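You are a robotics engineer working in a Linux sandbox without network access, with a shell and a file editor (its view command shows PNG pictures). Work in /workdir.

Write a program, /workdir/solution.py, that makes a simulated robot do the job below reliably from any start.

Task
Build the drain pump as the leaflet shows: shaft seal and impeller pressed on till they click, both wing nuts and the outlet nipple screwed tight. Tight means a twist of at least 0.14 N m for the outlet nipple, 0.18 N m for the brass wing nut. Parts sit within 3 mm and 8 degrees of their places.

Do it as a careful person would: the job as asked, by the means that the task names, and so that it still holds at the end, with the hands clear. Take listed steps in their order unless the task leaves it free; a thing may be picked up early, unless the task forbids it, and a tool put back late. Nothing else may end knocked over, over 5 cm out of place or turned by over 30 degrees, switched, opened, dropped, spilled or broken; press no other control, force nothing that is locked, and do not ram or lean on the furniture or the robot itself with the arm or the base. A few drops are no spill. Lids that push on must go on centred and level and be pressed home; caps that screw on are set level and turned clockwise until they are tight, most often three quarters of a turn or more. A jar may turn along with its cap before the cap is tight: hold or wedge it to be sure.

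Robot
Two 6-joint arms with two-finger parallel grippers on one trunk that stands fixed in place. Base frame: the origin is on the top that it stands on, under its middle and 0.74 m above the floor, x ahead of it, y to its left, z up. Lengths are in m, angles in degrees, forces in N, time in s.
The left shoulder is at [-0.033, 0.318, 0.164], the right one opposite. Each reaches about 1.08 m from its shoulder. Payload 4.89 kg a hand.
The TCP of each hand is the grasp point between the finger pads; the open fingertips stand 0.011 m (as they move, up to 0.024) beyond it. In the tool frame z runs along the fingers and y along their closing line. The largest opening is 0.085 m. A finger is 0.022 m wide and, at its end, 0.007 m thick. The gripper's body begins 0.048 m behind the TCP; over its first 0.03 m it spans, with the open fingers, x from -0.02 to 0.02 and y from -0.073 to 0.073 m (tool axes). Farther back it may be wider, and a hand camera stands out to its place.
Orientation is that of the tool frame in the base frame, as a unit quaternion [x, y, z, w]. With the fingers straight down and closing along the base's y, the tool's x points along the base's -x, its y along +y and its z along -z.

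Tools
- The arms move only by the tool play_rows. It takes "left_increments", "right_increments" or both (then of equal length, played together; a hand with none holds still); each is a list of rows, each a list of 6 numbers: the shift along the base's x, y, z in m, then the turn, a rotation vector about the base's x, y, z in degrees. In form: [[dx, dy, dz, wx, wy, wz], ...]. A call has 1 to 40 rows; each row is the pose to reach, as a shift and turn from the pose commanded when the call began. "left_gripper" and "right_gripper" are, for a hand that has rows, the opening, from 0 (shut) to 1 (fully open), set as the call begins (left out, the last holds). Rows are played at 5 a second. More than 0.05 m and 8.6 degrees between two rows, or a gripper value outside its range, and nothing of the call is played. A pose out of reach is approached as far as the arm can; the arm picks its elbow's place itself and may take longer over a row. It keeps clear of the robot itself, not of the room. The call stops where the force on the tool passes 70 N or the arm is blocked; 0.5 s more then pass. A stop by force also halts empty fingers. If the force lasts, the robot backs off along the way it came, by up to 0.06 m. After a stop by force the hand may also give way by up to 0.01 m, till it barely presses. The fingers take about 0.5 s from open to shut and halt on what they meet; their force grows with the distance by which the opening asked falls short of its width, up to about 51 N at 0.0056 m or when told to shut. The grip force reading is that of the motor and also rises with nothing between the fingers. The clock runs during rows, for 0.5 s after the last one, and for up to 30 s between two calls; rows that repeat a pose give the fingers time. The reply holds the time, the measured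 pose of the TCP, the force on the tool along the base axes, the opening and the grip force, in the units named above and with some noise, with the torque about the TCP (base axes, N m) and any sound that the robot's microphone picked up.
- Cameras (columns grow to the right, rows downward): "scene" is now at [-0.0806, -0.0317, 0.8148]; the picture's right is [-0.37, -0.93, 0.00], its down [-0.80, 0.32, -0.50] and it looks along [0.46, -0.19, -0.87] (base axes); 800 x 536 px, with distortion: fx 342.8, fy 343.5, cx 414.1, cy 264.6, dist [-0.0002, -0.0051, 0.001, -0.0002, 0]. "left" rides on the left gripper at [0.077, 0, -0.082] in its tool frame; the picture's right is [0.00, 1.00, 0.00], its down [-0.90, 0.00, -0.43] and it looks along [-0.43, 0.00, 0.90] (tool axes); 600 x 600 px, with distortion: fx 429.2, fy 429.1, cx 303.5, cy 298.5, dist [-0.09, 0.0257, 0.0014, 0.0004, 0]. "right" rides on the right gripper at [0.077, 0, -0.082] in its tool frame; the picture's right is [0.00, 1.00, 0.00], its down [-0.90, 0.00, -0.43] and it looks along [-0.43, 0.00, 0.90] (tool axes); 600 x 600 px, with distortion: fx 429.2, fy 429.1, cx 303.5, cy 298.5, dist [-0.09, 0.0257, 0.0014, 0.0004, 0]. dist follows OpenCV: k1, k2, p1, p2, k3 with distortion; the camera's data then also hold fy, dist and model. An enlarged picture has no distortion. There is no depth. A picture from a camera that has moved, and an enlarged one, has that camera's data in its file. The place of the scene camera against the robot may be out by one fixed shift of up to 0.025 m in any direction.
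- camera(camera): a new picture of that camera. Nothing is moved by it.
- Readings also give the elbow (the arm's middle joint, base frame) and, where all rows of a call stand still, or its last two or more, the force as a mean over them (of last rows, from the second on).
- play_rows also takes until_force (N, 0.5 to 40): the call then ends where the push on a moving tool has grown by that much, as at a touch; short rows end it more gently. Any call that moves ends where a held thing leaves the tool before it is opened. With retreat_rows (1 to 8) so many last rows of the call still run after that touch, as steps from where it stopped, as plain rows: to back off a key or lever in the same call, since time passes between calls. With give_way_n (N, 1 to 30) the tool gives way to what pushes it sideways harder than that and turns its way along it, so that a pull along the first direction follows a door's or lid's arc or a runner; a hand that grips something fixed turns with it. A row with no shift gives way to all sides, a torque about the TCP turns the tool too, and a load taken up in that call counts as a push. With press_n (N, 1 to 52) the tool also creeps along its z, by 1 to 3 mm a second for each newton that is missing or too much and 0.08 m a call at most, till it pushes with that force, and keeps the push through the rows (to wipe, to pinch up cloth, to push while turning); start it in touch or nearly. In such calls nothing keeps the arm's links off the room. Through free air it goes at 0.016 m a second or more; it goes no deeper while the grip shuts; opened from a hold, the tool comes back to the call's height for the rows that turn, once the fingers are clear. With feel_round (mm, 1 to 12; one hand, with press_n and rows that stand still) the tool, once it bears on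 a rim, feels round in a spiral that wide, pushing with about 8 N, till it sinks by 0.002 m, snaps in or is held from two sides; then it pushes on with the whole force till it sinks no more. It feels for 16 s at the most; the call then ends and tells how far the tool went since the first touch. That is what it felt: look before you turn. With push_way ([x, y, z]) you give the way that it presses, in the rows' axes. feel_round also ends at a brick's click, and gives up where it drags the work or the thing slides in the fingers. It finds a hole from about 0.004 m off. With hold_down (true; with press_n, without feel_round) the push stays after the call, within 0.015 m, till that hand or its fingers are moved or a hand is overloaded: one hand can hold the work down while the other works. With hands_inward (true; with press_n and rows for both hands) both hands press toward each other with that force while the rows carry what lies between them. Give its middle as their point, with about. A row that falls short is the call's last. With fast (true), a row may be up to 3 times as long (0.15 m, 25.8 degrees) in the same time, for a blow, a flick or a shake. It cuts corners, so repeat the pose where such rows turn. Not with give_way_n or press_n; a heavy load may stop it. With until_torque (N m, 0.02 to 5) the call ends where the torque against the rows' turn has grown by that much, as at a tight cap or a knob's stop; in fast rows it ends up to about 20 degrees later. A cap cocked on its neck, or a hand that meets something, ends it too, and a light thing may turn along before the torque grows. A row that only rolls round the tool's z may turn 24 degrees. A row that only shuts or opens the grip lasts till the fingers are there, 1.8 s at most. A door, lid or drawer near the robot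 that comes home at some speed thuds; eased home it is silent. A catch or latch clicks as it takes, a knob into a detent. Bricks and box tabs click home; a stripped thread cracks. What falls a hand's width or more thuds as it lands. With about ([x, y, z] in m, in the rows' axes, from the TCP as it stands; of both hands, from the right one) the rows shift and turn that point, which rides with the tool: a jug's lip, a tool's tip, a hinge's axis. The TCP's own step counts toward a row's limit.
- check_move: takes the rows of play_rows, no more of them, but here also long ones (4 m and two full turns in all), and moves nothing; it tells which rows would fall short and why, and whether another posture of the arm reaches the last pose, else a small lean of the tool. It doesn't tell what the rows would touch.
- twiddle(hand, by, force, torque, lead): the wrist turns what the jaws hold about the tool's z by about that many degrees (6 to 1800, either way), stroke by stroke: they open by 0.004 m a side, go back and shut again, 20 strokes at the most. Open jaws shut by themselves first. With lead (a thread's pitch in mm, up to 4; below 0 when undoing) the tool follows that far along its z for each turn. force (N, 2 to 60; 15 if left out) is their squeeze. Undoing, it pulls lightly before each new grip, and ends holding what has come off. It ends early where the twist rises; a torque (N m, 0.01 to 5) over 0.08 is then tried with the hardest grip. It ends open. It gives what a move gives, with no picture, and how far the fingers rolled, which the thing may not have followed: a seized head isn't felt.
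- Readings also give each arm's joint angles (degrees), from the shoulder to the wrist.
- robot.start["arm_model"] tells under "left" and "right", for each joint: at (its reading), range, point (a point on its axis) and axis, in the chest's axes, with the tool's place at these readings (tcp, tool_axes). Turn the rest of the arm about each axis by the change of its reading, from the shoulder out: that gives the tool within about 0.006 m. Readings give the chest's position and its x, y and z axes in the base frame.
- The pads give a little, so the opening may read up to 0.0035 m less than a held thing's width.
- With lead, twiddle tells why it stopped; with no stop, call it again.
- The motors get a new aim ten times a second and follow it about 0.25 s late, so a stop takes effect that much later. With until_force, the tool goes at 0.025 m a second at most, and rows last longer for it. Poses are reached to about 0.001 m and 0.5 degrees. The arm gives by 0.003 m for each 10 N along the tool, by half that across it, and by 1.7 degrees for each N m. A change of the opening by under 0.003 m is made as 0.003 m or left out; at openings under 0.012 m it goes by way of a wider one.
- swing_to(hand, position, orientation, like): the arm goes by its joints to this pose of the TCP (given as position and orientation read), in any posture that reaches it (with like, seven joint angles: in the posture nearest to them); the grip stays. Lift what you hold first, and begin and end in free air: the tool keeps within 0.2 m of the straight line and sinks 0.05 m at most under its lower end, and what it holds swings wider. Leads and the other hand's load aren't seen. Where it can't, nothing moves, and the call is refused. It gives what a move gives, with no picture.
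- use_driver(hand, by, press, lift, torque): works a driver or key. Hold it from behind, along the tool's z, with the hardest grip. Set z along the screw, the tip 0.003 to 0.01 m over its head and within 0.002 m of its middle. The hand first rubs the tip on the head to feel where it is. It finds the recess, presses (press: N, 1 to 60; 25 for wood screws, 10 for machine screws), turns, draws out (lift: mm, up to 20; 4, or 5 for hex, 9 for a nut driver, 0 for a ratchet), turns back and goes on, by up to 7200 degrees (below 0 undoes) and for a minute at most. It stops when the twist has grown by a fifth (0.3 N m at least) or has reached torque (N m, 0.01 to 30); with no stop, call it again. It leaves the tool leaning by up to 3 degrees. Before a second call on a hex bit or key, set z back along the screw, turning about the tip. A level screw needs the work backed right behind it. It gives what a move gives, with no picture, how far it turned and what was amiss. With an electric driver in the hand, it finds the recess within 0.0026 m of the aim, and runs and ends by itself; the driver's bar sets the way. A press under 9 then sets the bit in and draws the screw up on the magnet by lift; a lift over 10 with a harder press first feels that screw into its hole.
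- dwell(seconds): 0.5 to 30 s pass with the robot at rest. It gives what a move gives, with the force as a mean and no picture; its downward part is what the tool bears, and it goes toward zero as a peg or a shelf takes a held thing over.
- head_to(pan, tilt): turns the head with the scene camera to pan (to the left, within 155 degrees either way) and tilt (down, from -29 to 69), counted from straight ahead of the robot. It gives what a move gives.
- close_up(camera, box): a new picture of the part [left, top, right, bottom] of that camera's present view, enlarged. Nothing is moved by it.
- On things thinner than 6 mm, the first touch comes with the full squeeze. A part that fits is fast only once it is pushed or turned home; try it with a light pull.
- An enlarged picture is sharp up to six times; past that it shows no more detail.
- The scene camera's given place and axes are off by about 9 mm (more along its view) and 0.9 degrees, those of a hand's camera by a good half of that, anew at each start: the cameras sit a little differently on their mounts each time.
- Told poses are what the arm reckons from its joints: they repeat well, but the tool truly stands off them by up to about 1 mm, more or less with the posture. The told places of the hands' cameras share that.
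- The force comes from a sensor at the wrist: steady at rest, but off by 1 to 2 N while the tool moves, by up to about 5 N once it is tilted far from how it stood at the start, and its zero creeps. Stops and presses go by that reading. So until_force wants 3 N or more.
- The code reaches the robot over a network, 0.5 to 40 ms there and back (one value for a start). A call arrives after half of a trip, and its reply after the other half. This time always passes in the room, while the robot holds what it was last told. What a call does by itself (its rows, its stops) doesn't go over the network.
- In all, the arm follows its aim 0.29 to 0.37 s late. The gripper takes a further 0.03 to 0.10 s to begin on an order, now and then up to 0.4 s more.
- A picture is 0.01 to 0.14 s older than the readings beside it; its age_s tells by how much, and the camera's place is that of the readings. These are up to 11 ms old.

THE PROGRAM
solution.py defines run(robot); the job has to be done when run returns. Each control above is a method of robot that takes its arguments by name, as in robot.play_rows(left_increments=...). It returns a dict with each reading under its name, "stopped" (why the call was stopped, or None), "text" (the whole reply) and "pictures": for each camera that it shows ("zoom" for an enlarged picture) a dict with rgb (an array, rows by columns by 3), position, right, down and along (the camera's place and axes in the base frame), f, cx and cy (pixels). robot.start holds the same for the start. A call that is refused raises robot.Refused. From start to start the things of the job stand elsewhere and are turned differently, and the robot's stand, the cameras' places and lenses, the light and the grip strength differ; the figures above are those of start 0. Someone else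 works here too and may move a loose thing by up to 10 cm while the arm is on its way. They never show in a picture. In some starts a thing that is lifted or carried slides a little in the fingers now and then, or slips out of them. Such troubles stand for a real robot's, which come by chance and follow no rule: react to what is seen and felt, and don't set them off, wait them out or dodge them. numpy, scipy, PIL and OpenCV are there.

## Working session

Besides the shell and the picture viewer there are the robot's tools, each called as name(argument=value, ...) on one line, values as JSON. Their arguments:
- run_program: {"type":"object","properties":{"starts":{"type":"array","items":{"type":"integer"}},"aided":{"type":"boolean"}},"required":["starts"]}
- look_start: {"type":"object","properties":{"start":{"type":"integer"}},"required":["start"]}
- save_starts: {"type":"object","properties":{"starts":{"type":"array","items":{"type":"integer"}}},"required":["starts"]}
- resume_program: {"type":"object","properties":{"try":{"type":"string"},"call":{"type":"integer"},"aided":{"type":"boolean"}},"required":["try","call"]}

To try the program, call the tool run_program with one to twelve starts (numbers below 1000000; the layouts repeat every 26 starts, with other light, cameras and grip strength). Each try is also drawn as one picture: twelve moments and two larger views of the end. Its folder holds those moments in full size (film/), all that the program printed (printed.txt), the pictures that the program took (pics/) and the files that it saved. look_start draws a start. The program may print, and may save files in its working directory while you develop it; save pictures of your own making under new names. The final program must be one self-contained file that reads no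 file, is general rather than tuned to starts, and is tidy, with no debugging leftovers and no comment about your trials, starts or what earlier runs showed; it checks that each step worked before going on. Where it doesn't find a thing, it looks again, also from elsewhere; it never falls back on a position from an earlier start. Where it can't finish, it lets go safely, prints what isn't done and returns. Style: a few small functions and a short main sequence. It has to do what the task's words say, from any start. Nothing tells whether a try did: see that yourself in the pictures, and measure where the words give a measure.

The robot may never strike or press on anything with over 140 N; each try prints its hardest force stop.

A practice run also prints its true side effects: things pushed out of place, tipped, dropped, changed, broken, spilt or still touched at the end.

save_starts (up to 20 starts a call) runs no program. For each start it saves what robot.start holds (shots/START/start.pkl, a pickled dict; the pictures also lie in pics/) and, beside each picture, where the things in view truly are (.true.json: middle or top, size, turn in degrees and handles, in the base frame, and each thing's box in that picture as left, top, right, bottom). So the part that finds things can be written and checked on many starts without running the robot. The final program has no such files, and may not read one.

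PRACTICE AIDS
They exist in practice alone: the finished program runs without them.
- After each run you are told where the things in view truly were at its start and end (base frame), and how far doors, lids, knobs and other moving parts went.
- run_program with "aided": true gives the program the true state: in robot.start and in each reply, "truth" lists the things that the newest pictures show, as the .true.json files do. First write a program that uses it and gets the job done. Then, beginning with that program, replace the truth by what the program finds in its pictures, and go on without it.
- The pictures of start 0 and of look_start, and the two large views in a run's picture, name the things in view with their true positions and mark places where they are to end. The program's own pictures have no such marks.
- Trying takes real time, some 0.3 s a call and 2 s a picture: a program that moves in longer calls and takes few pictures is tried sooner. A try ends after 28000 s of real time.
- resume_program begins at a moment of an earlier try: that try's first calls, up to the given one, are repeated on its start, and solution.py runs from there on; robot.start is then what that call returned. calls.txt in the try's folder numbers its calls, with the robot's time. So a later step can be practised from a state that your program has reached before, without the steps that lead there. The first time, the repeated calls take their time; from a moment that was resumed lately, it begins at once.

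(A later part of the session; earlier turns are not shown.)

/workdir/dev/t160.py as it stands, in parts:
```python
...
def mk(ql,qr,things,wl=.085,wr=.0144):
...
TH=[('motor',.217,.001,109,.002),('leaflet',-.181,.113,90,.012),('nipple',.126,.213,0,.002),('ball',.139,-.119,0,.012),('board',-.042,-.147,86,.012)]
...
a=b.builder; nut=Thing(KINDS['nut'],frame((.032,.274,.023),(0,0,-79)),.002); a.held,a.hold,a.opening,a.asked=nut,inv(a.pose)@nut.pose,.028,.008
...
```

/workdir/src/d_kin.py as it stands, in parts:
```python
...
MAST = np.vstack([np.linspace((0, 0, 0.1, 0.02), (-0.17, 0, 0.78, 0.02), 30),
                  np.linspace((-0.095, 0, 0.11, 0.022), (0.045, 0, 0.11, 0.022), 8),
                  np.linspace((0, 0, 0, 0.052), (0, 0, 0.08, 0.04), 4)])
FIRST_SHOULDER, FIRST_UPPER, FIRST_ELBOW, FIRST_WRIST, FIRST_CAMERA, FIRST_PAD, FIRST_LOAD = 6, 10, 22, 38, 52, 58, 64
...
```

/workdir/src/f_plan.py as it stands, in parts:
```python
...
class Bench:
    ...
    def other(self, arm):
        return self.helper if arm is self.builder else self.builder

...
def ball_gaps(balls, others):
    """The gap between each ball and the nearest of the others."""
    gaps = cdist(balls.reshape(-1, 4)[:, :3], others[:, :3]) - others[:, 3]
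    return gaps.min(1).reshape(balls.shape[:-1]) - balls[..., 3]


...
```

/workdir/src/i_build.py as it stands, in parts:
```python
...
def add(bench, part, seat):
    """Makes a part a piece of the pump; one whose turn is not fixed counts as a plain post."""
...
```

```bash
cd /workdir && grep -n -B12 -A6 "MISS" runs/076_start160/log.txt | sed -n 1,90p | cut -c1-260
```

```text
207-  r:free_hand #316 t=508 (63.9 209.7 201.0 | -64.5 lean 24.0) w=0.0 g=32 F=[ 0.4  1.  -1.3] T=[-0.11  0.07 -0.01]  
208-  r:release #318 t=511 (72.0 191.3 245.6 | -64.5 lean 24.0) w=28.1 g=0 F=[ 0.2  1.2 -1.8] T=[-0.1   0.05 -0.02]  
209-  l:free_hand #319 t=512 (267.6 676.6 420.4 | -105.0 lean 0.4) w=46.4 g=0 F=[ 0.6  0.6 -0.4] T=[-0.07  0.08 -0.01]  
210-   seen nipple (125.3 212.4 0.0 | 0.0 lean 0.0) doubt 0.012 score 0.61
211-   lumps nut call 322: [[51, 275, 8]]
212-   tumbled nut at [ 51. 275.   8.] (45.0 276.8 2.4 | 110.0 lean 90.1) share 0.69 o060_tum
213-   track nut True (44.5 272.5 7.4 | 110.2 lean 90.2) share 0.72 o061_nut
214-   seen nut (44.5 272.5 7.4 | 110.2 lean 90.2) doubt 0.012 score 0.69
215-   track nut True (44.6 272.2 7.3 | 111.4 lean 89.3) share 0.72 o062_nut
216-   track nut True (44.6 272.0 7.7 | 111.2 lean 91.4) share 0.78 o063_nut
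217-  r:reach_rou #330 t=540 (43.2 272.0 48.6 | 21.7 lean 24.1) w=46.4 g=0 F=[ 0.  -1.   1.1] T=[0.06 0.05 0.02]  
218-  r:reach_rou #331 t=541 (43.2 272.0 48.5 | 21.7 lean 24.1) w=46.4 g=0 F=[ 0.1 -1.2  0.9] T=[0.08 0.05 0.04]  
219:   MISS (51.9 275.0 27.6 | 21.2 lean 24.0) [  87.8   36.6   93.5  140.2  112.  -115.8] clock: 541.2
220-left_position: [0.2676, 0.6766, 0.4204]
221-left_orientation: [-0.609, 0.793, 0.003, -0.001]
222-left_wrist_force: [1.0, 0.4, -0.6]
223-left_ft_torque: [-0.05, 0.13, -0.01]
224-left_width: 0.0464
225-left_grip_force: 0.0
--
227-left_elbow: [0.021, 0.25, 0.5522]
228-right_position: [0.0432, 0.272, 0.0485]
229-right_orientation: [0.961, 0.184, 0.205, -0.038]
230-right_wrist_force: [0
231-TROUBLE the right hand did not get where it should ['start_thread', 'fetch', 'make_handy', 'relocate', 'take', 'reach_round', 'expect', 'expect']
232-Setback: the right hand did not get where it should.
233-  r:free_hand #332 t=545 (-19.9 246.8 200.1 | 21.7 lean 24.1) w=46.4 g=0 F=[ 0.4 -0.8  0.6] T=[ 0.05  0.05 -0.02]  
234-  l:free_hand #333 t=546 (267.6 676.6 420.4 | -105.0 lean 0.4) w=46.4 g=0 F=[ 0.7  0.6 -0.7] T=[-0.09  0.1  -0.01]  
235-   track nut True (44.9 271.8 7.8 | 111.5 lean 91.4) share 0.73 o064_nut
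236-   track nut True (44.8 271.9 7.7 | 111.4 lean 91.4) share 0.76 o065_nut
237-  r:reach_rou #339 t=564 (44.0 271.3 48.1 | 21.1 lean 23.7) w=46.4 g=0 F=[-0.2 -1.5  0.9] T=[0.12 0.   0.04]  
238-  r:reach_rou #340 t=565 (43.9 271.3 48.1 | 21.1 lean 23.7) w=46.4 g=0 F=[-0.2 -1.3  1. ] T=[0.09 0.   0.03]  
239:   MISS (52.0 274.8 27.6 | 21.4 lean 24.0) [  87.6   36.5   93.6  140.2  111.6 -115.4] clock: 565.4
240-left_position: [0.2676, 0.6766, 0.4204]
241-left_orientation: [-0.609, 0.793, 0.003, -0.001]
242-left_wrist_force: [0.8, 0.3, -0.9]
243-left_ft_torque: [-0.03, 0.12, -0.01]
244-left_width: 0.0464
245-left_grip_force: 0.1
--
247-left_elbow: [0.021, 0.25, 0.5522]
248-right_position: [0.0439, 0.2713, 0.0481]
249-right_orientation: [0.962, 0.179, 0.202, -0.038]
250-right_wrist_force: [
251-TROUBLE the right hand did not get where it should ['start_thread', 'fetch', 'make_handy', 'relocate', 'take', 'reach_round', 'expect', 'expect']
252-Setback: the right hand did not get where it should.
253-  r:free_hand #341 t=569 (-18.6 247.8 200.3 | 21.5 lean 23.8) w=46.4 g=0 F=[ 0.2 -1.1  0.3] T=[0.1  0.04 0.02]  
254-  l:free_hand #342 t=570 (267.6 676.6 420.4 | -105.0 lean 0.4) w=46.4 g=0 F=[ 0.8  0.5 -0.7] T=[-0.07  0.11 -0.01]  
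255-   track nut True (45.0 272.0 7.5 | 111.7 lean 90.8) share 0.79 o066_nut
256-   track nut True (44.9 272.0 7.7 | 111.5 lean 91.3) share 0.78 o067_nut
257-  r:reach_rou #348 t=587 (43.8 271.7 47.4 | 21.6 lean 24.2) w=46.4 g=0 F=[ 0.2 -1.3  1. ] T=[0.12 0.04 0.05]  
258-  r:reach_rou #349 t=588 (43.7 271.6 47.4 | 21.6 lean 24.2) w=46.4 g=0 F=[ 0.1 -1.3  1. ] T=[0.12 0.04 0.06]  
259:   MISS (52.1 274.9 27.6 | 21.5 lean 24.0) [  87.8   36.7   93.8  140.7  112.  -115.8] clock: 587.6
260-left_position: [0.2676, 0.6766, 0.4204]
261-left_orientation: [-0.609, 0.793, 0.003, -0.001]
262-left_wrist_force: [0.5, 0.6, -0.5]
263-left_ft_torque: [-0.09, 0.07, -0.01]
264-left_width: 0.0464
265-left_grip_force: 0.1
--
267-left_elbow: [0.021, 0.25, 0.5522]
268-right_position: [0.0437, 0.2716, 0.0474]
269-right_orientation: [0.961, 0.183, 0.206, -0.038]
270-right_wrist_force: [
271-TROUBLE the right hand did not get where it should ['start_thread', 'fetch', 'make_handy', 'relocate', 'take', 'reach_round', 'expect', 'expect']
272-Setback: the right hand did not get where it should.
273-  r:free_hand #350 t=591 (-20.5 246.4 200.8 | 21.6 lean 24.2) w=46.4 g=0 F=[ 0.7 -1.4  0.1] T=[0.13 0.07 0.06]  
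274-  l:free_hand #351 t=592 (267.6 676.6 420.4 | -105.0 lean 0.4) w=46.4 g=0 F=[ 0.8  0.6 -0.5] T=[-0.08  0.11  0.  ]  
275-   track nut True (44.6 272.2 7.4 | 111.4 lean 90.5) share 0.74 o068_nut
276-   track nut True (44.5 272.0 7.9 | 111.2 lean 92.0) share 0.74 o069_nut
277-  r:reach_rou #357 t=609 (43.1 271.3 48.8 | 21.6 lean 24.2) w=46.4 g=0 F=[ 0.5 -1.6  0.6] T=[0.16 0.08 0.07]  
278-  r:reach_rou #358 t=610 (43.0 271.2 48.8 | 21.6 lean 24.2) w=46.4 g=0 F=[ 0.6 -1.5  0.7] T=[0.14 0.1  0.06]  
279:   MISS (51.7 275.0 27.6 | 21.2 lean 24.0) [  87.8   36.5   93.8  140.6  112.  -115.8] clock: 609.8
280-left_position: [0.2676, 0.6766, 0.4204]
281-left_orientation: [-0.609, 0.793, 0.003, -0.001]
282-left_wrist_force: [0.6, 0.3, -0.4]
283-left_ft_torque: [-0.04, 0.08, -0.01]
284-left_width: 0.0464
285-left_grip_force: 0.0
--
287-left_elbow: [0.021, 0.25, 0.5522]
288-right_position: [0.043, 0.2712, 0.0488]
289-right_orientation: [0.96, 0.183, 0.206, -0.039]
290-right_wrist_force: [0.
291-TROUBLE the right hand did not get where it should ['start_thread', 'fetch', 'make_handy', 'relocate', 'take', 'reach_round', 'expect', 'expect']
292-Setback: the right hand did not get where it should.
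293-  r:free_hand #359 t=614 (-20.2 246.9 199.8 | 21.6 lean 24.2) w=46.4 g=0 F=[ 0.6 -1.2  0.2] T=[0.1  0.04 0.03]  
294-  l:free_hand #360 t=614 (267.6 676.6 420.4 | -105.0 lean 0.4) w=46.4 g=0 F=[ 0.8  0.1 -0.6] T=[ 0.    0.12 -0.01]  
295-   track nut True (44.7 272.1 7.5 | 111.6 lean 90.7) share 0.82 o070_nut
296-   track nut True (44.7 272.1 7.7 | 110.8 lean 92.0) share 0.71 o071_nut
```

```bash
cd /workdir && cat > dev/t160c.py <<'E'
import re,sys,glob
exec(open('dev/t160.py').read().split("if __name__")[0])
for f in sys.argv[1:]:
    t=open(f).read(); seen=set()
    for m in re.finditer(r'MISS \((.*?)\) \[(.*?)\].*?left_width: ([\d.]+).*?left_joint angles: \[(.*?)\]',t,re.S):
        qr=np.array(m[2].split(),float); ql=np.delete(np.array(m[4].split(','),float),2)
        key=(tuple((qr/3).round()),tuple((ql/3).round()))
        if key in seen: continue
        seen.add(key)
        if abs(qr-ql).max()<1: print('left miss',m[1],ql); continue
        b=mk(ql,qr,TH,float(m[3]),.046); a=b.builder
        B=a.balls; O=b.other(a).balls; g=ball_gaps(B,MAST); o=ball_gaps(B,O); own=ball_gaps(B[FIRST_WRIST:],B[:FIRST_ELBOW])
        print(f[5:17],m[1],qr,ql,'\n    mast',g.min().round(3),g.argmin(),'other',o.min().round(3),o.argmin(),ball_gaps(O,B).argmin(),'own',own.min().round(3),own.argmin()+FIRST_WRIST)
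E
python dev/t160c.py $(grep -l MISS runs/*/log.txt)
```

```text
left miss 159.6 -251.4 213.2 | 45.0 lean 0.0 [ 86.1 -20.4 113.7  93.1  89.9 -47.3]
left miss 31.9 278.9 28.4 | -64.6 lean 24.0 [ 52.1 -31.1 154.3  99.8  95.5 167.5]
050_start80/ 144.1 -323.1 44.3 | -98.7 lean 34.3 [ 34.3 -21.5 153.7 106.4 113.7 -39.9] [104.9 -24.1  97.7  73.3  89.9  -0.2] 
    mast 0.196 48 other 0.387 41 57 own 0.043 53
067_start114 199.5 270.2 60.0 | -29.0 lean 0.0 [ 67.6  34.8  82.5 117.4  89.9 -83.6] [ -0.1 -24.3  98.   73.7  89.9   0. ] 
    mast 0.099 25 other 0.038 51 9 own 0.267 42
067_start114 199.4 270.1 60.0 | 1.0 lean 0.0 [  67.6   35.2   82.9  118.3   90.2 -113.1] [ -0.1 -24.3  98.   73.7  89.9   0. ] 
    mast 0.098 25 other 0.038 51 9 own 0.267 42
076_start160 51.9 275.0 27.6 | 21.2 lean 24.0 [  87.8   36.6   93.5  140.2  112.  -115.8] [-74.6 -24.2  97.8  73.7  90.4   0.4] 
    mast 0.041 42 other 0.044 54 2 own 0.274 42
076_start160 52.0 274.8 27.6 | 21.4 lean 24.0 [  87.6   36.5   93.6  140.2  111.6 -115.4] [-74.6 -24.2  97.8  73.7  90.4   0.4] 
    mast 0.04 42 other 0.043 54 2 own 0.274 42
076_start166 199.4 269.8 90.5 | -28.8 lean 0.0 [ 67.5  34.6  82.2 116.6  89.6 -83.4] [  0.  -24.2  97.7  73.4  89.9   0. ] 
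    mast 0.1 25 other 0.04 51 9 own 0.267 42
076_start166 199.4 270.0 90.5 | 1.2 lean 0.0 [  67.6   34.6   82.2  116.9   90.1 -113.9] [  0.  -24.2  97.7  73.4  89.9   0. ] 
    mast 0.1 25 other 0.04 51 9 own 0.267 42
076_start166 218.7 225.7 197.0 | 162.2 lean 135.1 [ 59.6  34.6  93.1 115.6  46.4  72.7] [-75.1 -24.1  97.7  73.3  89.8   0. ] 
    mast 0.124 25 other 0.02 55 8 own 0.265 42
076_start192 199.9 270.1 60.0 | -28.9 lean 0.0 [ 67.5  35.   82.5 117.6  89.9 -83.6] [  0.1 -24.3  98.   73.7  90.   -0.2] 
    mast 0.099 25 other 0.04 51 9 own 0.267 42
076_start192 199.9 270.0 60.0 | 1.1 lean 0.0 [  67.7   34.9   82.4  117.3   90.4 -113.6] [  0.1 -24.3  98.   73.7  90.   -0.2] 
    mast 0.099 25 other 0.039 51 9 own 0.267 42
076_start192 217.3 228.0 196.7 | 162.0 lean 135.2 [ 60.   34.9  92.7 115.4  46.5  73.1] [-75.1 -24.3  98.   73.7  89.9  -0.2] 
    mast 0.122 25 other 0.02 55 8 own 0.265 42
```

```bash
cd /workdir && for d in runs/05[0569]_* runs/069_* runs/072_* runs/076_*; do f=$d/printed.txt; [ -f $d/log.txt ] && f=$d/log.txt; s=${d##*start}; echo "$(basename $d) L$((s%26)): $(grep -h '^Setback\|^Gave' $f | sed 's/Setback: the //; s/Not done.*//' | uniq -c | awk '{$1=($1>1?$1"x":""); printf "%s", $0}')"; done | cut -c1-260
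```

```text
050_start75 L23:  Gave up: neither hand can move the ball.
050_start76 L24: 
050_start77 L25: 
050_start78 L0: 
050_start79 L1: 
050_start80 L2: 
050_start81 L3: 
050_start82 L4:  Gave up: row 1 steps farther than a row can; nothing moved.
050_start83 L5: 
050_start84 L6: 
050_start85 L7: 
050_start88 L10: 
055_start86 L8: 
055_start87 L9: 
055_start89 L11: 
055_start90 L12: 
055_start91 L13: 
055_start92 L14: 
055_start93 L15: 
055_start94 L16: 
055_start95 L17: 
055_start96 L18: 
055_start97 L19: 
055_start98 L20: 
056_start100 L22:  housing was not under the hand. housing was not where it had been seen.
056_start101 L23:  ball was not where it had been seen. nipple was not under the hand. nipple was not where it had been seen.
056_start102 L24: 
056_start103 L25: 
056_start104 L0:  impeller was not under the hand. impeller was not where it had been seen.
056_start105 L1:  nut was not under the hand. nut was not where it had been seen.
056_start106 L2:  motor was not where it had been seen. Setback: found no motor. motor was not where it had been seen. Setback: found no motor. motor was not where it had been seen. Setback: found no motor. motor was not where it had been seen. Setback: found 
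056_start107 L3:  seal was not under the hand. seal was not where it had been seen. nut slipped from the fingers.
056_start108 L4:  nut did not catch its thread.
056_start109 L5: 
056_start110 L6:  housing slipped from the fingers. nut slipped from the fingers. ball sits askew in the fingers.
056_start99 L21:  motor slipped from the fingers. nut slipped from the fingers.
059_start111 L7: 
059_start112 L8:  seal was not under the hand. seal was not where it had been seen. impeller does not go down to its seat. housing slipped from the fingers. nipple was not where it had been seen.
059_start113 L9: 
059_start114 L10: 2x right hand did not get where it should. Setback: neither hand can move the nut.4x Setback: a move of the right arm was refused.
059_start115 L11:  seal was not under the hand. seal was not where it had been seen.
059_start116 L12: 
059_start117 L13:  seal was not under the hand. seal was not where it had been seen.2x nut slipped from the fingers.
059_start118 L14:  housing was not under the hand. housing was not where it had been seen. nut does not go down to its seat. right arm was held up on its way.
059_start119 L15:  motor slipped from the fingers. fingers met something at the ring. ring slipped from the fingers. housing slipped from the fingers. right hand did not get where it should.
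059_start120 L16:  seal was not under the hand. seal was not where it had been seen.
059_start121 L17: 2x nut slipped from the fingers. nut was not where it had been seen. nut slipped from the fingers. fingers missed the nut.
059_start122 L18: 
069_start123 L19: 
069_start125 L21: 
069_start129 L25:  impeller slipped from the fingers. nut slipped from the fingers.
069_start133 L3: 
069_start135 L5: 
069_start138 L8: 
069_start140 L10:  housing slipped from the fingers.9x Setback: found no housing.2x Setback: neither hand can move the housing. Gave up: neither hand can move the housing.
069_start141 L11:  seal does not go down to its seat.
069_start142 L12:  seal was not under the hand. seal was not where it had been seen.
069_start145 L15:  left arm was held up on its way.
069_start147 L17:  impeller was not under the hand. impeller was not where it had been seen.
069_start148 L18: 
072_start124 L20:  nut was not under the hand. nut was not where it had been seen.
072_start149 L19: 
072_start151 L21: 
072_start155 L25:  nut was not where it had been seen.
072_start158 L2: 
072_start159 L3:  nipple was not under the hand. nipple was not where it had been seen.
072_start160 L4:  seal slipped from the fingers. ring slipped from the fingers. right arm was held up on its way. left hand did not get where it should.10x right arm has no free way. Gave up: the right arm has no free way.
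072_start161 L5: 
072_start164 L8: 
072_start166 L10: 2x right hand did not get where it should.
072_start167 L11: 
072_start169 L13:  seal was not under the hand. seal was not where it had been seen.
076_start128 L24:  seal was not under the hand. seal was not where it had been seen. impeller slipped from the fingers.
076_start134 L4:  Setback: there is no room for the fingers round the ring.
076_start158 L2: 
076_start160 L4:  impeller was not under the hand. impeller was not where it had been seen. nut slipped from the fingers.11x right hand did not get where it should. Gave up: the right hand did not get where it should.
076_start166 L10:  seal was not under the hand. seal was not where it had been seen.5x right hand did not get where it should.
076_start192 L10:  seal does not go down to its seat.4x right hand did not get where it should.
```

```bash
cd /workdir && awk '/^STEP 8/,/^STEP 9/' runs/076_start166/log.txt | grep -v "^left_\|^right_" | cut -c1-200; echo ......; awk '/^STEP 11/,/^STEP 12/' runs/076_start166/log.txt | grep -v "^left_\|^right_" | cut -c1-200
```

```text
STEP 8 put the housing on call 178 t=260 cpu=40
   align motor 4 views (197.2 79.6 0.0 | -93.2 lean 0.0) share 0.79 o035_cal mount [-0.12 -9.19  3.48 -0.13  0.13 -0.1 ]
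   track nut True (43.9 282.5 0.0 | 163.7 lean 0.0) share 0.85 o036_nut
   track housing True (188.1 298.0 0.0 | -103.6 lean 0.0) share 0.93 o037_housing
   track housing True (188.0 297.9 0.0 | -103.6 lean 0.0) share 0.92 o038_housing
  l:reach_rou #201 t=312 (192.0 293.9 65.0 | 136.7 lean 24.0) w=46.4 g=0 F=[-0.1  1.1  0.9] T=[-0.27 -0.09  0.04]  
  l:reach_rou #202 t=313 (191.0 294.0 61.8 | 136.7 lean 24.0) w=46.4 g=0 F=[0.1 1.2 0.8] T=[-0.27 -0.07  0.06]  
  l:take    #204 t=316 (198.4 287.4 84.6 | 136.7 lean 24.0) w=29.9 g=37 F=[-0.2  0.9 -0.6] T=[-0.23 -0.1   0.01]  
   holds housing True (194.8 290.8 22.7 | -103.9 lean 0.0) share 0.86 o039_held hold (2.4 4.3 61.9 | -119.4 lean 24.0)
   holds housing True (200.6 269.3 27.7 | -74.1 lean 0.0) share 0.88 o040_held hold (2.4 4.5 61.7 | -119.5 lean 24.1)
  l:set_down #209 t=320 (204.2 269.0 73.3 | 166.9 lean 24.0) w=29.9 g=38 F=[-0.2  1.6 -0.4] T=[-0.29 -0.1   0.1 ]  
  l:lower   #210 t=322 (204.0 268.9 61.9 | 166.8 lean 24.2) w=29.9 g=38 F=[0.  0.8 1.8] T=[-0.11 -0.07  0.05] stopped in row 7 (left hand): the force on the tool changed by as much as was asked; the c
  l:release #212 t=326 (224.2 264.1 108.0 | 166.8 lean 24.2) w=46.1 g=0 F=[-0.5  1.1  0.3] T=[-0.22 -0.11  0.05]  
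   track housing True (199.4 269.8 0.0 | -73.8 lean 0.0) share 0.82 o041_housing
   MISS (199.4 269.8 90.5 | -28.8 lean 0.0) [ 67.5  34.6  82.2 116.6  89.6 -83.4] clock: 336.8
TROUBLE the right hand did not get where it should ['lay_housing', 'fetch', 'take', 'go', 'travel', 'expect', 'expect']
Setback: the right hand did not get where it should.
  r:free_hand #219 t=340 (199.8 269.6 200.1 | -29.1 lean 0.5) w=45.5 g=0 F=[0.2 0.3 0.1] T=[-0.04  0.    0.  ]  
  l:free_hand #220 t=341 (361.4 285.6 420.5 | 180.0 lean 0.2) w=46.1 g=0 F=[ 0.   0.4 -0.8] T=[-0.1  -0.04 -0.03]  
   track housing True (199.4 270.0 0.0 | -73.8 lean 0.0) share 0.87 o042_housing
   MISS (199.4 270.0 90.5 | 1.2 lean 0.0) [  67.6   34.6   82.2  116.9   90.1 -113.9] clock: 345.8
TROUBLE the right hand did not get where it should ['lay_housing', 'fetch', 'take', 'go', 'travel', 'expect', 'expect']
Setback: the right hand did not get where it should.
  r:free_hand #225 t=348 (198.8 270.1 200.2 | 1.6 lean 0.2) w=45.5 g=0 F=[-0.5  0.6 -0.3] T=[-0.1  -0.11  0.02]  
  l:free_hand #226 t=350 (361.4 285.6 420.4 | 180.0 lean 0.2) w=46.1 g=0 F=[-0.2  0.4 -1. ] T=[-0.08 -0.07 -0.03]  
   track housing True (199.1 270.0 0.0 | -73.8 lean 0.0) share 0.89 o043_housing
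   track housing True (199.1 270.0 0.0 | -73.8 lean 0.0) share 0.91 o044_housing
  r:reach_rou #232 t=357 (199.6 270.2 62.7 | 31.3 lean 0.2) w=45.5 g=0 F=[-0.9  0.4 -0.2] T=[-0.06 -0.18  0.02]  
  r:reach_rou #233 t=358 (199.6 270.1 59.5 | 31.3 lean 0.2) w=45.5 g=0 F=[-0.3  0.9  0.7] T=[-0.15 -0.07  0.05]  
  r:take    #235 t=361 (199.9 270.0 85.1 | 31.3 lean 0.1) w=28.7 g=38 F=[-0.6  0.5 -0.9] T=[-0.06 -0.13  0.01]  
   holds housing True (199.4 269.8 25.7 | -73.8 lean 0.0) share 0.87 o045_held hold (-0.0 0.5 59.4 | 105.2 lean 0.1)
   holds housing True (197.3 79.8 126.5 | -93.3 lean 0.0) share 0.84 o046_held hold (-0.3 0.3 59.2 | 105.1 lean 0.1)
   track motor True (197.1 79.4 0.0 | -93.4 lean 0.0) share 0.88 o047_pump
   holds housing True (196.9 79.7 118.6 | -93.3 lean 0.0) share 0.86 o048_held hold (-0.1 0.4 59.1 | 105.1 lean 0.1)
   track motor True (197.3 79.4 0.0 | -93.3 lean 0.0) share 0.89 o049_pump
  r:lower   #247 t=374 (197.2 79.9 130.6 | 11.8 lean 0.1) w=28.7 g=37 F=[-2.  -0.5  6.6] T=[-0.13 -0.08  0.03]  
  r:release #249 t=378 (197.2 79.6 177.9 | 11.8 lean 0.1) w=46.4 g=0 F=[0.  1.  0.4] T=[-0.13 -0.05  0.  ]  
  r:attempt #250 t=379 (197.3 79.6 177.8 | 11.8 lean 0.1) w=46.4 g=0 F=[-0.2  1.3  0.3] T=[-0.17 -0.07  0.01]  
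STEP 9 start the first wing nut call 250 t=379 cpu=53
......
STEP 11 start the second wing nut call 328 t=531 cpu=61
   track nut True (43.8 282.4 0.0 | 161.7 lean 0.0) share 0.86 o065_nut
   track nut True (43.8 282.3 0.0 | 162.4 lean 0.0) share 0.77 o066_nut
  r:reach_rou #337 t=551 (59.6 277.4 28.7 | 162.2 lean 135.1) w=28.1 g=0 F=[ 0.3  0.9 -0.7] T=[-0.09  0.07  0.17]  
  r:reach_rou #338 t=552 (57.3 278.2 26.7 | 162.2 lean 135.1) w=28.1 g=0 F=[ 0.4  0.7 -0.4] T=[-0.07  0.07  0.16]  
  r:take    #340 t=555 (74.1 273.1 44.3 | 162.2 lean 135.1) w=14.8 g=38 F=[-0.1  0.7 -1.3] T=[-0.06  0.11  0.14]  
   holds nut True (60.3 277.8 16.6 | 162.2 lean 1.8) share 0.82 o067_held hold (-13.7 0.2 28.2 | -0.2 lean 43.1)
   MISS (218.7 225.7 197.0 | 162.2 lean 135.1) [ 59.6  34.6  93.1 115.6  46.4  72.7] clock: 558.5
TROUBLE the right hand did not get where it should ['start_thread', 'fetch', 'make_handy', 'relocate', 'set_down', 'go', 'travel', 'expect', 'expect']
Setback: the right hand did not get where it should.
   MISS (218.6 225.5 197.0 | 162.2 lean 135.1) [ 59.6  34.6  93.1 115.6  46.4  72.7] clock: 575.3
Setback: the right hand did not get where it should.
   MISS (218.5 225.6 197.0 | 162.2 lean 135.1) [ 59.6  34.6  93.1 115.6  46.4  72.7] clock: 598.2
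Setback: the right hand did not get where it should.
   holds nut True (200.0 -90.0 27.0 | -167.3 lean 0.0) share 0.84 o068_held hold (-13.5 0.5 28.0 | -0.9 lean 43.2)
  r:set_down #351 t=609 (213.5 -87.4 40.6 | -167.8 lean 136.9) w=14.8 g=38 F=[-1.5  1.3  0. ] T=[-0.15 -0.2   0.21]  
  r:lower   #352 t=611 (213.7 -87.0 27.6 | -167.8 lean 136.9) w=14.8 g=38 F=[-0.5  1.7 -0.2] T=[-0.2  -0.05  0.24] stopped in row 8 (right hand): the force on the tool changed by as much as was asked;
  r:release #354 t=615 (247.1 -79.6 64.1 | -167.8 lean 136.9) w=27.5 g=0 F=[-1.6  1.2  0.5] T=[-0.13 -0.23  0.18]  
  r:free_hand #355 t=619 (370.9 -52.8 200.1 | -167.8 lean 136.9) w=27.5 g=0 F=[-0.5  1.5 -0.2] T=[-0.19 -0.05  0.22]  
  l:free_hand #356 t=620 (198.9 718.7 420.0 | -91.0 lean 0.3) w=46.1 g=0 F=[ 0.2  0.6 -0.8] T=[-0.12  0.   -0.02]  
   track nut True (200.5 -89.9 0.0 | -167.8 lean 0.0) share 0.76 o069_nut
   track nut True (200.5 -89.9 0.0 | -167.2 lean 0.0) share 0.79 o070_nut
  r:reach_rou #363 t=631 (200.7 -89.9 28.8 | -167.3 lean 0.1) w=27.5 g=0 F=[0.  0.7 0.5] T=[-0.07 -0.01  0.03]  
  r:reach_rou #364 t=632 (200.8 -90.1 26.0 | -167.3 lean 0.1) w=27.5 g=0 F=[0.4 0.  0.1] T=[0.   0.03 0.03]  
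  r:take    #366 t=635 (200.6 -90.3 50.3 | -167.3 lean 0.1) w=14.8 g=38 F=[ 0.1  0.8 -0.2] T=[-0.1  -0.02  0.  ]  
   holds nut True (201.1 -90.4 24.4 | -167.1 lean 0.0) share 0.91 o071_held hold (0.5 -0.2 25.9 | -0.2 lean 0.1)
   holds nut True (194.5 27.6 143.5 | 36.3 lean 0.0) share 0.91 o072_held hold (0.3 0.1 25.9 | 0.2 lean 0.4)
   track motor True (197.3 81.1 0.0 | -93.6 lean 0.0) share 0.88 o073_pump
   holds nut True (194.2 29.2 119.7 | 36.3 lean 0.0) share 0.92 o074_held hold (0.2 0.2 25.7 | 0.1 lean 0.4)
   track motor True (197.3 81.1 0.0 | -93.6 lean 0.0) share 0.87 o075_pump
  r:lower   #379 t=650 (193.9 28.4 134.7 | 36.5 lean 0.4) w=14.8 g=38 F=[-0.3  1.   0.8] T=[-0.08 -0.09  0.03] stopped in row 5 (right hand): the force on the tool changed by as much as was asked; the
  r:start_thr #380 t=658 (193.9 28.4 133.9 | 86.6 lean 0.5) w=14.8 g=38 F=[-1.8 -1.6  8.6] T=[-0.03 -0.09  0.07]  
  r:start_thr #381 t=660 (193.9 28.4 133.9 | 86.5 lean 0.5) w=14.8 g=38 F=[-0.6  0.7  1. ] T=[-0.04 -0.1   0.07]  
  r:start_thr #383 t=662 (193.9 28.4 133.9 | 86.5 lean 0.5) w=14.8 g=38 F=[-0.3  1.3 -5.5] T=[-0.04 -0.11  0.06]  
  r:start_thr #385 t=664 (193.9 28.4 133.9 | 86.5 lean 0.5) w=14.8 g=37 F=[-0.9  0.5 -2.9] T=[-0.06 -0.11  0.06]  
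  r:release #387 t=668 (193.7 28.4 184.7 | 86.5 lean 0.5) w=28.1 g=0 F=[-0.2  0.  -0.3] T=[ 0.02 -0.05  0.03]  
  r:attempt #388 t=669 (193.6 28.4 184.5 | 86.5 lean 0.5) w=28.1 g=0 F=[ 0.1  0.3 -0.3] T=[-0.02 -0.01  0.03]  
STEP 12 run the second wing nut down call 388 t=669 cpu=107
```

```bash
cd /workdir && ls runs/076_start160/film | head -20; ls runs/076_start160 | head -30; cat dev/st.py | head -30; cat dev/stage.py
```

```text
00_0s.png
01_41s.png
02_66s.png
03_104s.png
04_136s.png
05_191s.png
06_238s.png
07_333s.png
08_418s.png
09_588s.png
10_695s.png
11_781s.png
calls.txt
film
film.png
log.txt
o001_cal.jpg
o001_cal.pkl
o002_nut.jpg
o002_nut.pkl
o003_housing.jpg
o003_housing.pkl
o004_nipple.jpg
o004_nipple.pkl
o005_seal.jpg
o005_seal.pkl
o006_seal.jpg
o006_seal.pkl
o007_held.jpg
o007_held.pkl
o008_held.jpg
o008_held.pkl
o009_pump.jpg
o009_pump.pkl
o010_held.jpg
o010_held.pkl
o011_pump.jpg
o011_pump.pkl
o012_held.jpg
o012_held.pkl
o013_pump.jpg
o013_pump.pkl
"""load('030_start29',2) -> g, bench  (offline replay of planning and vision)"""
import sys,glob,pickle,json,numpy as np,cv2
sys.path.insert(0,'/workdir/dev')
from data import *
np.set_printoptions(precision=3,suppress=True,linewidth=170)
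g=lib(*'a_geo b_shapes c_see d_kin e_arm f_plan g_find h_hand i_build x_dbg'.split())
y=open('/workdir/src/y.py').read(); exec(y[y.index('def _unflat'):y.index('def attempt')],g)
G=type('G',(),g)
def folder(run): return glob.glob('/workdir/runs/%s'%run)[0]
def load(run,k):
    s=g['_unflat'](pickle.load(open(folder(run)+'/state%02d.pkl'%k,'rb')),{}); s.pop('n')
    R=type('R',(),dict(start=s['builder']['reply']))(); b=g['Bench'](R)
    for a in ('builder','helper'): getattr(b,a).__dict__.update(s.pop(a))
    b.__dict__.update(s)
    for a in (b.builder,b.helper):
        if hasattr(a,'first_turn'): a.outmost=min(a.first_turn,g['OUTMOST'][a.hand])
    return b
def shot(run,n):
    f=glob.glob(folder(run)+'/o%03d_*.pkl'%n)[0]; vs,t=pickle.load(open(f,'rb')); out=[]
    for d in vs:
        v=object.__new__(g['View']); v.__dict__.update(d); v.screens=[g['_unflat'](x,{}) for x in d['screens']]; v.fields={}
        v.rgb=cv2.imread(pic(run,d['call']))[...,::-1].copy()
        v.tones=np.sqrt(cv2.GaussianBlur(v.rgb.astype(np.float32),(0,0),1.0)+4); out.append(v)
    return out,g['_unflat'](t,{})
def pic(run,call):
    C=[int(l.split()[0]) for l in open(folder(run)+'/calls.txt') if 'close_up' in l]
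    F=sorted(glob.glob(folder(run)+'/pics/*_zoom.png'),key=lambda f:int(f.split('/')[-1].split('_')[0]))
    return F[C.index(call)-len(C)]

def _target(bench,where):
    if where[0]=='board': return bench.named('board')[0].pose@frame(np.array(where[1:4])*MM,(0,0,where[4]))
    if where[0]=='pump': return bench.pump.pose@frame(np.array(where[1:4])*MM,(0,0,where[4]))
    return free_spots(bench,bench.builder.held)[where[1]]@frame((0,0,where[3]*MM),(0,0,where[4]))
def _drop(bench,name,where,tilt):
    arm=bench.builder
    if not arm.holding: fetch(bench,name)
    t=_target(bench,where); poses=[t@spin(k)@frame(turn=(tilt*(name=='nut'),tilt*(name!='nut'),0))@inv(arm.hold) for k in ((0,180) if name=='nut' and where[0]!='table' else range(0,360,30))]
    plan=choose(bench,arm,[[backed(p),p] for p in poses],0,arm.opening,arm.load,[x for x in bench.things if x.name in('board','motor')])
    if not plan: print('NO DROP PLAN'); return False
    go(bench,plan,plan.poses[-1]); print('DROP at',P(arm.held.pose))
    with contextlib.suppress(Trouble): arm.grip(arm.opening)
    return True
def _again(bench,name):
    free_hands(bench); fetch(bench,name)
def _stage(bench):
    dead=set()
    for name,where,tilt in SCENES:
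        if name in dead: continue
        print('SCENE',name,where,tilt,'call',bench.robot.n,'t=%.0f'%bench.robot.t)
        if bench.builder.held and bench.builder.held.name!=name: free_hands(bench)
        try:
            if not _drop(bench,name,where,tilt): _S.setdefault('troubles',[]).append(name+' nodrop'); continue
        except Trouble as e: print('TROUBLE staging',e)
        for k in range(9):
            try: _again(bench,name); print('RECOVERED',name,'t=%.0f'%bench.robot.t); _S.setdefault('troubles',[]).append('%s ok%d'%(name,k)); break
            except Trouble as e:
                print('TROUBLE',e,[f.name for f in traceback.extract_tb(e.__traceback__)][1:])
                if 'found no' in str(e): k=3; dead.add(name); bench.loose[name]=len(bench.named(name)); _S.setdefault('troubles',[]).append(name+' UNFOUND'); break
        else: dead.add(name); _S.setdefault('troubles',[]).append(name+' FAILED')
        if name=='nut' and name in dead: dead.discard(name); bench.things[:]=[t for t in bench.things if t.name!='nut']; dead.add(name)
survey.__defaults__=(8,)
STEPS=STEPS[:RESUME[1]]+(('stage',_stage),)
```

```bash
cd /workdir; cat src/b_shapes.py | sed -n 1,240p; grep -n "^STEP" runs/076_start160/log.txt
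```

```text
# ---------------------------------------------------------------- shapes of the things

def post(r, z0, z1, x=0, y=0):
    return x, y, 0, 0, r, z0, z1


def block(x0, x1, y0, y1, z0, z1):
    return (x0 + x1) / 2, (y0 + y1) / 2, (x1 - x0) / 2, (y1 - y0) / 2, 0, z0, z1


def rim(r, z, x=0, y=0, arc=(0, 360)):
    """Points on a level circle, each with its tangent."""
    count = int(np.clip(2 * r, 16, 48) * (arc[1] - arc[0]) / 360)
    a = np.radians(np.linspace(*arc, count, endpoint=False))
    return np.c_[x + r * np.cos(a), y + r * np.sin(a), z + 0 * a, -np.sin(a), np.cos(a), 0 * a]


def line(*corners):
    """Points on a chain of straight edges, each with its tangent."""
    parts = []
    for a, b in zip(np.array(corners[:-1], float), np.array(corners[1:], float)):
        points = np.linspace(a, b, int(np.clip(norm(b - a) / 2, 3, 14)) + 2)[1:-1]
        parts.append(np.c_[points, 0 * points + (b - a) / norm(b - a)])
    return np.vstack(parts)


def rectangle(x0, x1, y0, y1, z):
    return line((x0, y0, z), (x1, y0, z), (x1, y1, z), (x0, y1, z), (x0, y0, z))


def on_panel(x, up):
    """A point of the leaflet's slanted sheet."""
    return x, 0.51 * up - 95, 0.89 * up


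def hidden(solids, points, eye):
    """Which points have one of the upright solids between them and the eye."""
    x, y, half_x, half_y, r, z0, z1 = solids.T
    way, skin = ((eye - points) / norm(eye - points, axis=1, keepdims=True) + 1e-9)[:, None], 0.4 * MM
    offset = points[:, None] - np.c_[x, y, (z0 + z1) / 2]
    half = np.c_[half_x + r, half_y + r, (z1 - z0) / 2] - skin
    ends = np.stack([(-half - offset) / way, (half - offset) / way])
    near, far = np.maximum(ends.min(0).max(2), 0), ends.max(0).min(2)
    way, offset = way[..., :2], offset[..., :2]
    middle = -dot(offset, way) / dot(way, way)
    chord = np.sqrt(np.maximum(middle ** 2 - (dot(offset, offset) - (r - skin) ** 2) / dot(way, way), 0))
    chord[:, r == 0] = np.inf
    return (np.minimum(far, middle + chord) > np.maximum(near, middle - chord)).any(1)


class Shape:
    """Edges, round walls and solids of a thing, or its radius as a ball, in mm from the middle of its foot."""

    def __init__(self, edges=(), walls=(), solids=(), ball=0):
        self.ball = ball * MM
        self.edges = np.vstack([np.zeros((0, 6)), *edges]) * [MM, MM, MM, 1, 1, 1]
        self.walls = np.reshape(walls, (-1, 7)) * MM
        self.solids = np.reshape(solids, (-1, 7)) * MM

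    @property
    def radius(self):
        return norm(self.edges[:, :2], axis=1).max()

    @property
    def height(self):
        return self.solids[:, 6].max()

    @property
    def extremes(self):
        """Some points of its edges, and the lower corners of its blocks."""
        corners = [(x + s * half_x, y + t * half_y, z)
                   for x, y, half_x, half_y, r, z, _ in self.solids if not r for s in SIDES for t in SIDES]
        return np.vstack([self.edges[::4, :3], *corners])

    def plus(self, other, place):
        """This shape with another one that stands on it, unturned, at a place."""
        x, y, z = place
        both = Shape()
        both.edges = np.vstack([self.edges, other.edges + (x, y, z, 0, 0, 0)])
        both.walls = np.vstack([self.walls, other.walls + (x, y, 0, 0, 0, z, z)])
        both.solids = np.vstack([self.solids, other.solids + (x, y, 0, 0, 0, z, z)])
        return both

    def outline(self, eye):
        """The edge points and tangents that an eye at this place of the shape's frame sees."""
        if self.ball:
            axes = np.linalg.svd([eye - self.ball * UP])[2][[1, 2, 0]]
            return (self.edges[:, :3] - self.ball * UP) @ axes + self.ball * UP, self.edges[:, 3:] @ axes
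        edges = [self.edges]
        for x, y, _, _, r, z0, z1 in self.walls:
            bearing = np.arctan2(eye[1] - y, eye[0] - x)
            spread = np.arccos(min(r / np.hypot(eye[0] - x, eye[1] - y), 1))
            edges += [(x + r * np.cos(a), y + r * np.sin(a), z, 0, 0, 1)
                      for a in (bearing - spread, bearing + spread) for z in np.linspace(z0, z1, 10)[1:-1]]
        edges = np.vstack(edges)
        edges = edges[~hidden(self.solids, edges[:, :3], eye)]
        return edges[:, :3], edges[:, 3:]


SIDES = (-1, 1)
STUD, OUTLET = 52.4, -56.5
MOTOR = Shape(
    [rim(2.1, 93.7), rim(23.7, 74.2), rim(11.4, 74.2), rim(23.7, 65.4), rectangle(-70, 70, -55, 55, 6),
     line((32, -22, 49.4), (32, 45, 49.4), (-32, 45, 49.4), (-32, -22, 49.4))]
    + [rim(33.2, z, arc=arc) for z in (59.6, 65.4) for arc in ((20, 160), (200, 340))]
    + [rim(2, 111, s * STUD) for s in SIDES]
    + [rim(11, 65.4, s * STUD, arc=(90 - 90 * s - 90, 90 - 90 * s + 90)) for s in SIDES]
    + [line((s * 32, t * 11, 65.4), (s * STUD, t * 11, 65.4)) for s in SIDES for t in SIDES]
    + [line((s * 21.1, -24, 55.5), (s * 21.1, -52.4, 55.5), (s * 24.2, -52.4, 55.5), (s * 24.2, -24, 55.5))
       for s in SIDES],
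    [post(2.95, 75, 93), post(2.9, 66, 99, -STUD), post(2.9, 66, 99, STUD)],
    [block(-70, 70, -55, 55, 0, 6), block(-32, 32, -22, 45, 6, 49.4), block(-24.2, 24.2, -52.4, -22, 6, 55.5),
     post(25, 49, 60), post(33.2, 59.6, 65.4), block(-62, 62, -11, 11, 59.6, 65.4), post(23.7, 65.4, 74.2),
     post(2.9, 74, 93.7), post(2.9, 65, 111, -STUD), post(2.9, 65, 111, STUD)])
SEAL = Shape([rim(10, 0.6), rim(10, 11.7), rim(7.42, 12.4), rim(4.85, 12.4), rim(3.38, 12)],
             [post(10, 0, 12)], [post(10, 0, 12)])
IMPELLER = Shape(
    [rim(21.2, 0), rim(21.2, 2.7), rim(6.55, 13.15)]
    + [line(*carry(spin(a), np.array([(7, s * 1.2, 12.9), (20.9, s * 1.2, 12.9)])))
       for a in range(0, 360, 60) for s in SIDES],
    [], [post(21.2, 0, 2.7), post(6.55, 0, 13.15)])
RING = Shape([rim(r, z)[::2] for r in (24.2, 29.15) for z in (0.8, 4.4)], [],
             [post(2.5, 0, 4.4, x, y) for x, y in rim(26.7, 0)[::2, :2]])
HOUSING = Shape(
    [rim(29.4, 0), rim(29.4, 31.2), rim(15.1, 57.5), rim(10.85, 57.5),
     rim(12.5, 42, y=OUTLET), rim(9.05, 42, y=OUTLET), rim(16.2, 31.2, y=OUTLET)]
    + [rim(r, z, s * STUD) for r, z in ((8.15, 0), (8.15, 31.2), (3.3, 31.2)) for s in SIDES],
    [post(29.4, 2, 31), post(14.5, 32, 50), post(12.5, 4, 28, y=OUTLET)] + [post(8.15, 2, 31, s * STUD) for s in SIDES],
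    [post(29.4, 0, 31.2), post(14.5, 31, 57.5), post(12.5, 0, 42, y=OUTLET), post(16.2, 29, 31.2, y=OUTLET),
     block(-46, 46, -1, 1, 0, 27.6), block(-10, 10, -47, -23, 2, 22)] + [post(8.15, 0, 31.2, s * STUD) for s in SIDES])
WING = (5.9, 10), (10.1, 18.1), (14.4, 18.1), (16, 12.3), (11.3, 3.5)
NUT = Shape(
    [rim(7.35, 0), rim(3.47, 10), rim(7.35, 10, arc=(20, 160)), rim(7.35, 10, arc=(200, 340))]
    + [line(*((s * x, t * 1.5, z) for x, z in WING)) for s in SIDES for t in SIDES],
    [post(7.35, 0, 10)],
    [post(7.35, 0, 10), block(-11.5, 11.5, -1.5, 1.5, 2.2, 10)]
    + [block(x, x + 6.5, -1.5, 1.5, 7, 17) for x in (-15.5, 9)])
BALL = Shape([rim(8, 8)], [], [post(8, 0, 16)], ball=8)
NIPPLE = Shape([rim(16.9, 0), rim(16.8, 13.8), rim(8.19, 39.9), rim(5.94, 39.9)],
               [post(17, 0, 13.8), post(9.3, 17, 35)], [post(16.8, 0, 13.8), post(8.5, 13, 39.5)])
FINISHED = Shape(solids=[post(15.1, 0, 129), post(9.3, 0, 143, y=OUTLET)]
                 + [post(15.5, 0, 121, s * STUD) for s in SIDES]).plus(MOTOR, (0, 0, 0))
BOARD = Shape([rectangle(-110, 30, -40, 40, 9), rim(7.5, 17), rim(4, 17)], [],
              [block(-110, 30, -40, 40, 0, 9), post(7.5, 9, 17)]
              + [block(x, x + 6, -34, 34, 9, 19) for x in (-85, -61)])
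LEAFLET = Shape(
    [line(*(on_panel(x, up) for x, up in ((-210, 0), (210, 0), (210, 297), (-210, 297), (-210, 0))))], [],
    [block(-210, 210, on_panel(0, b + 33)[1] - 1, 59 if b else 97, 0.89 * b, 0.89 * (b + 33))
     for b in range(0, 297, 33)])
PRINT = np.array([[mark == '.' for mark in row] for row in reversed("""
............................
###########.................
............#......#........
......#.....##.....#........
.......................#....
..###....##.....##.....##...
.####..####...........###...
..###...#####.####..........
........#####...#..#........
.....##............##.....#.
..##............#......#....
..##.....##.....##.....##...
..###....##.....##.....##...
..###....##......###...##...
.................###........
.....##...........#####.....
.....####.........#####.....
.....####.........#####.....
....#####.........#####.....
....######........#####.....""".split())], np.float32)


class Kind(NamedTuple):
    """period: the turn that leaves it as it was (0: round). circles: radius and height (mm) of edges round its axis.
    skin: such a circle on it, where the logarithms of red over green and green over blue lie within tint.
    grain: the pixel (mm) of the search for it. needs: the least score of a match. floor: its usual height."""
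    name: str
    shape: Shape
    period: int
    circles: tuple
    skin: tuple
    tint: tuple
    grain: float
    needs: float
    floor: float = 0.0
    count: int = 1


GREY, PURE_BRASS = (-0.25, 0.25, -0.25, 0.25), (-0.05, 0.45, 0.47, 1.8)
KINDS = {kind.name: kind for kind in (
    Kind('leaflet', LEAFLET, 360, (), (), GREY, 6, 0),
    Kind('board', BOARD, 360, ((7.5, 17), (4, 17)), (20, 9), (0.05, 0.5, 0.1, 0.8), 1.5, 0.52),
    Kind('motor', MOTOR, 360, ((11.4, 74), (23.7, 74), (33.2, 63)), (18, 74), GREY, 2, 0.44),
    Kind('housing', HOUSING, 360, ((10.9, 57), (15.1, 57), (29.4, 31)), (24, 31), GREY, 2, 0.5),
    Kind('impeller', IMPELLER, 60, ((21.2, 2),), (14, 5), (-1.5, -0.15, -1.5, -0.15), 2, 0.45),
    Kind('ring', RING, 0, ((24.3, 2.5), (29.3, 2.5)), (26.8, 4), (0.4, 2, -0.3, 0.5), 2, 0.45, floor=0.019),
    Kind('nipple', NIPPLE, 0, ((5.9, 40), (16.8, 10)), (13, 14), GREY, 1.5, 0.5),
    Kind('ball', BALL, 0, ((8, 8),), (3, 8), (0.3, 1.5, 0.4, 2.5), 2, 0.62),
    Kind('nut', NUT, 180, ((3.5, 10), (7.5, 8)), (7, 8), (-0.05, 0.45, 0.2, 1.8), 1.5, 0.45, count=2),
    Kind('seal', SEAL, 0, ((4.5, 12), (7.6, 12), (10.3, 9)), (7, 12), GREY, 1.2, 0.52))}


class Thing:
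    """A thing at a pose that may be off by doubt (m); score tells how well it matched a picture."""

    def __init__(self, kind, pose, doubt=0.0, score=0.0):
        self.kind, self.name, self.shape = kind, kind.name, kind.shape
        self.pose, self.doubt, self.score = pose, doubt, score

    @property
    def middle(self):
        return carry(self.pose, UP * self.shape.edges[:, 2].mean())

    @property
    def edges(self):
        return carry(self.pose, self.shape.edges[:, :3])

    @property
    def balls(self):
        """Its extremes, as balls without size."""
        return np.pad(carry(self.pose, self.shape.extremes), ((0, 0), (0, 1)))

    @property
    def bottom(self):
        """The lowest point of its foot or edges."""
        points = np.vstack([self.pose[:3, 3], self.edges])
        return points[points[:, 2].argmin()]

    @property
    def tipped(self):
        return lean(self.pose) > 45

    def at(self, pose):
        twin = copy.copy(self)
        twin.pose = pose
        return twin
1:STEP 0 raise the hands call 0 t=0 cpu=0
5:STEP 1 find the parts call 3 t=4 cpu=0
23:STEP 2 stand the motor ready call 22 t=41 cpu=18
26:STEP 3 put the seal on call 34 t=66 cpu=20
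47:STEP 4 press the seal home call 63 t=99 cpu=22
55:STEP 5 put the impeller on call 72 t=111 cpu=23
88:STEP 6 press the impeller home call 110 t=165 cpu=37
95:STEP 7 lay the ring round the boss call 118 t=175 cpu=37
132:STEP 8 put the housing on call 185 t=267 cpu=42
157:STEP 9 start the first wing nut call 241 t=358 cpu=52
175:STEP 10 run the first wing nut down call 273 t=401 cpu=55
199:STEP 11 start the second wing nut call 301 t=480 cpu=56
```

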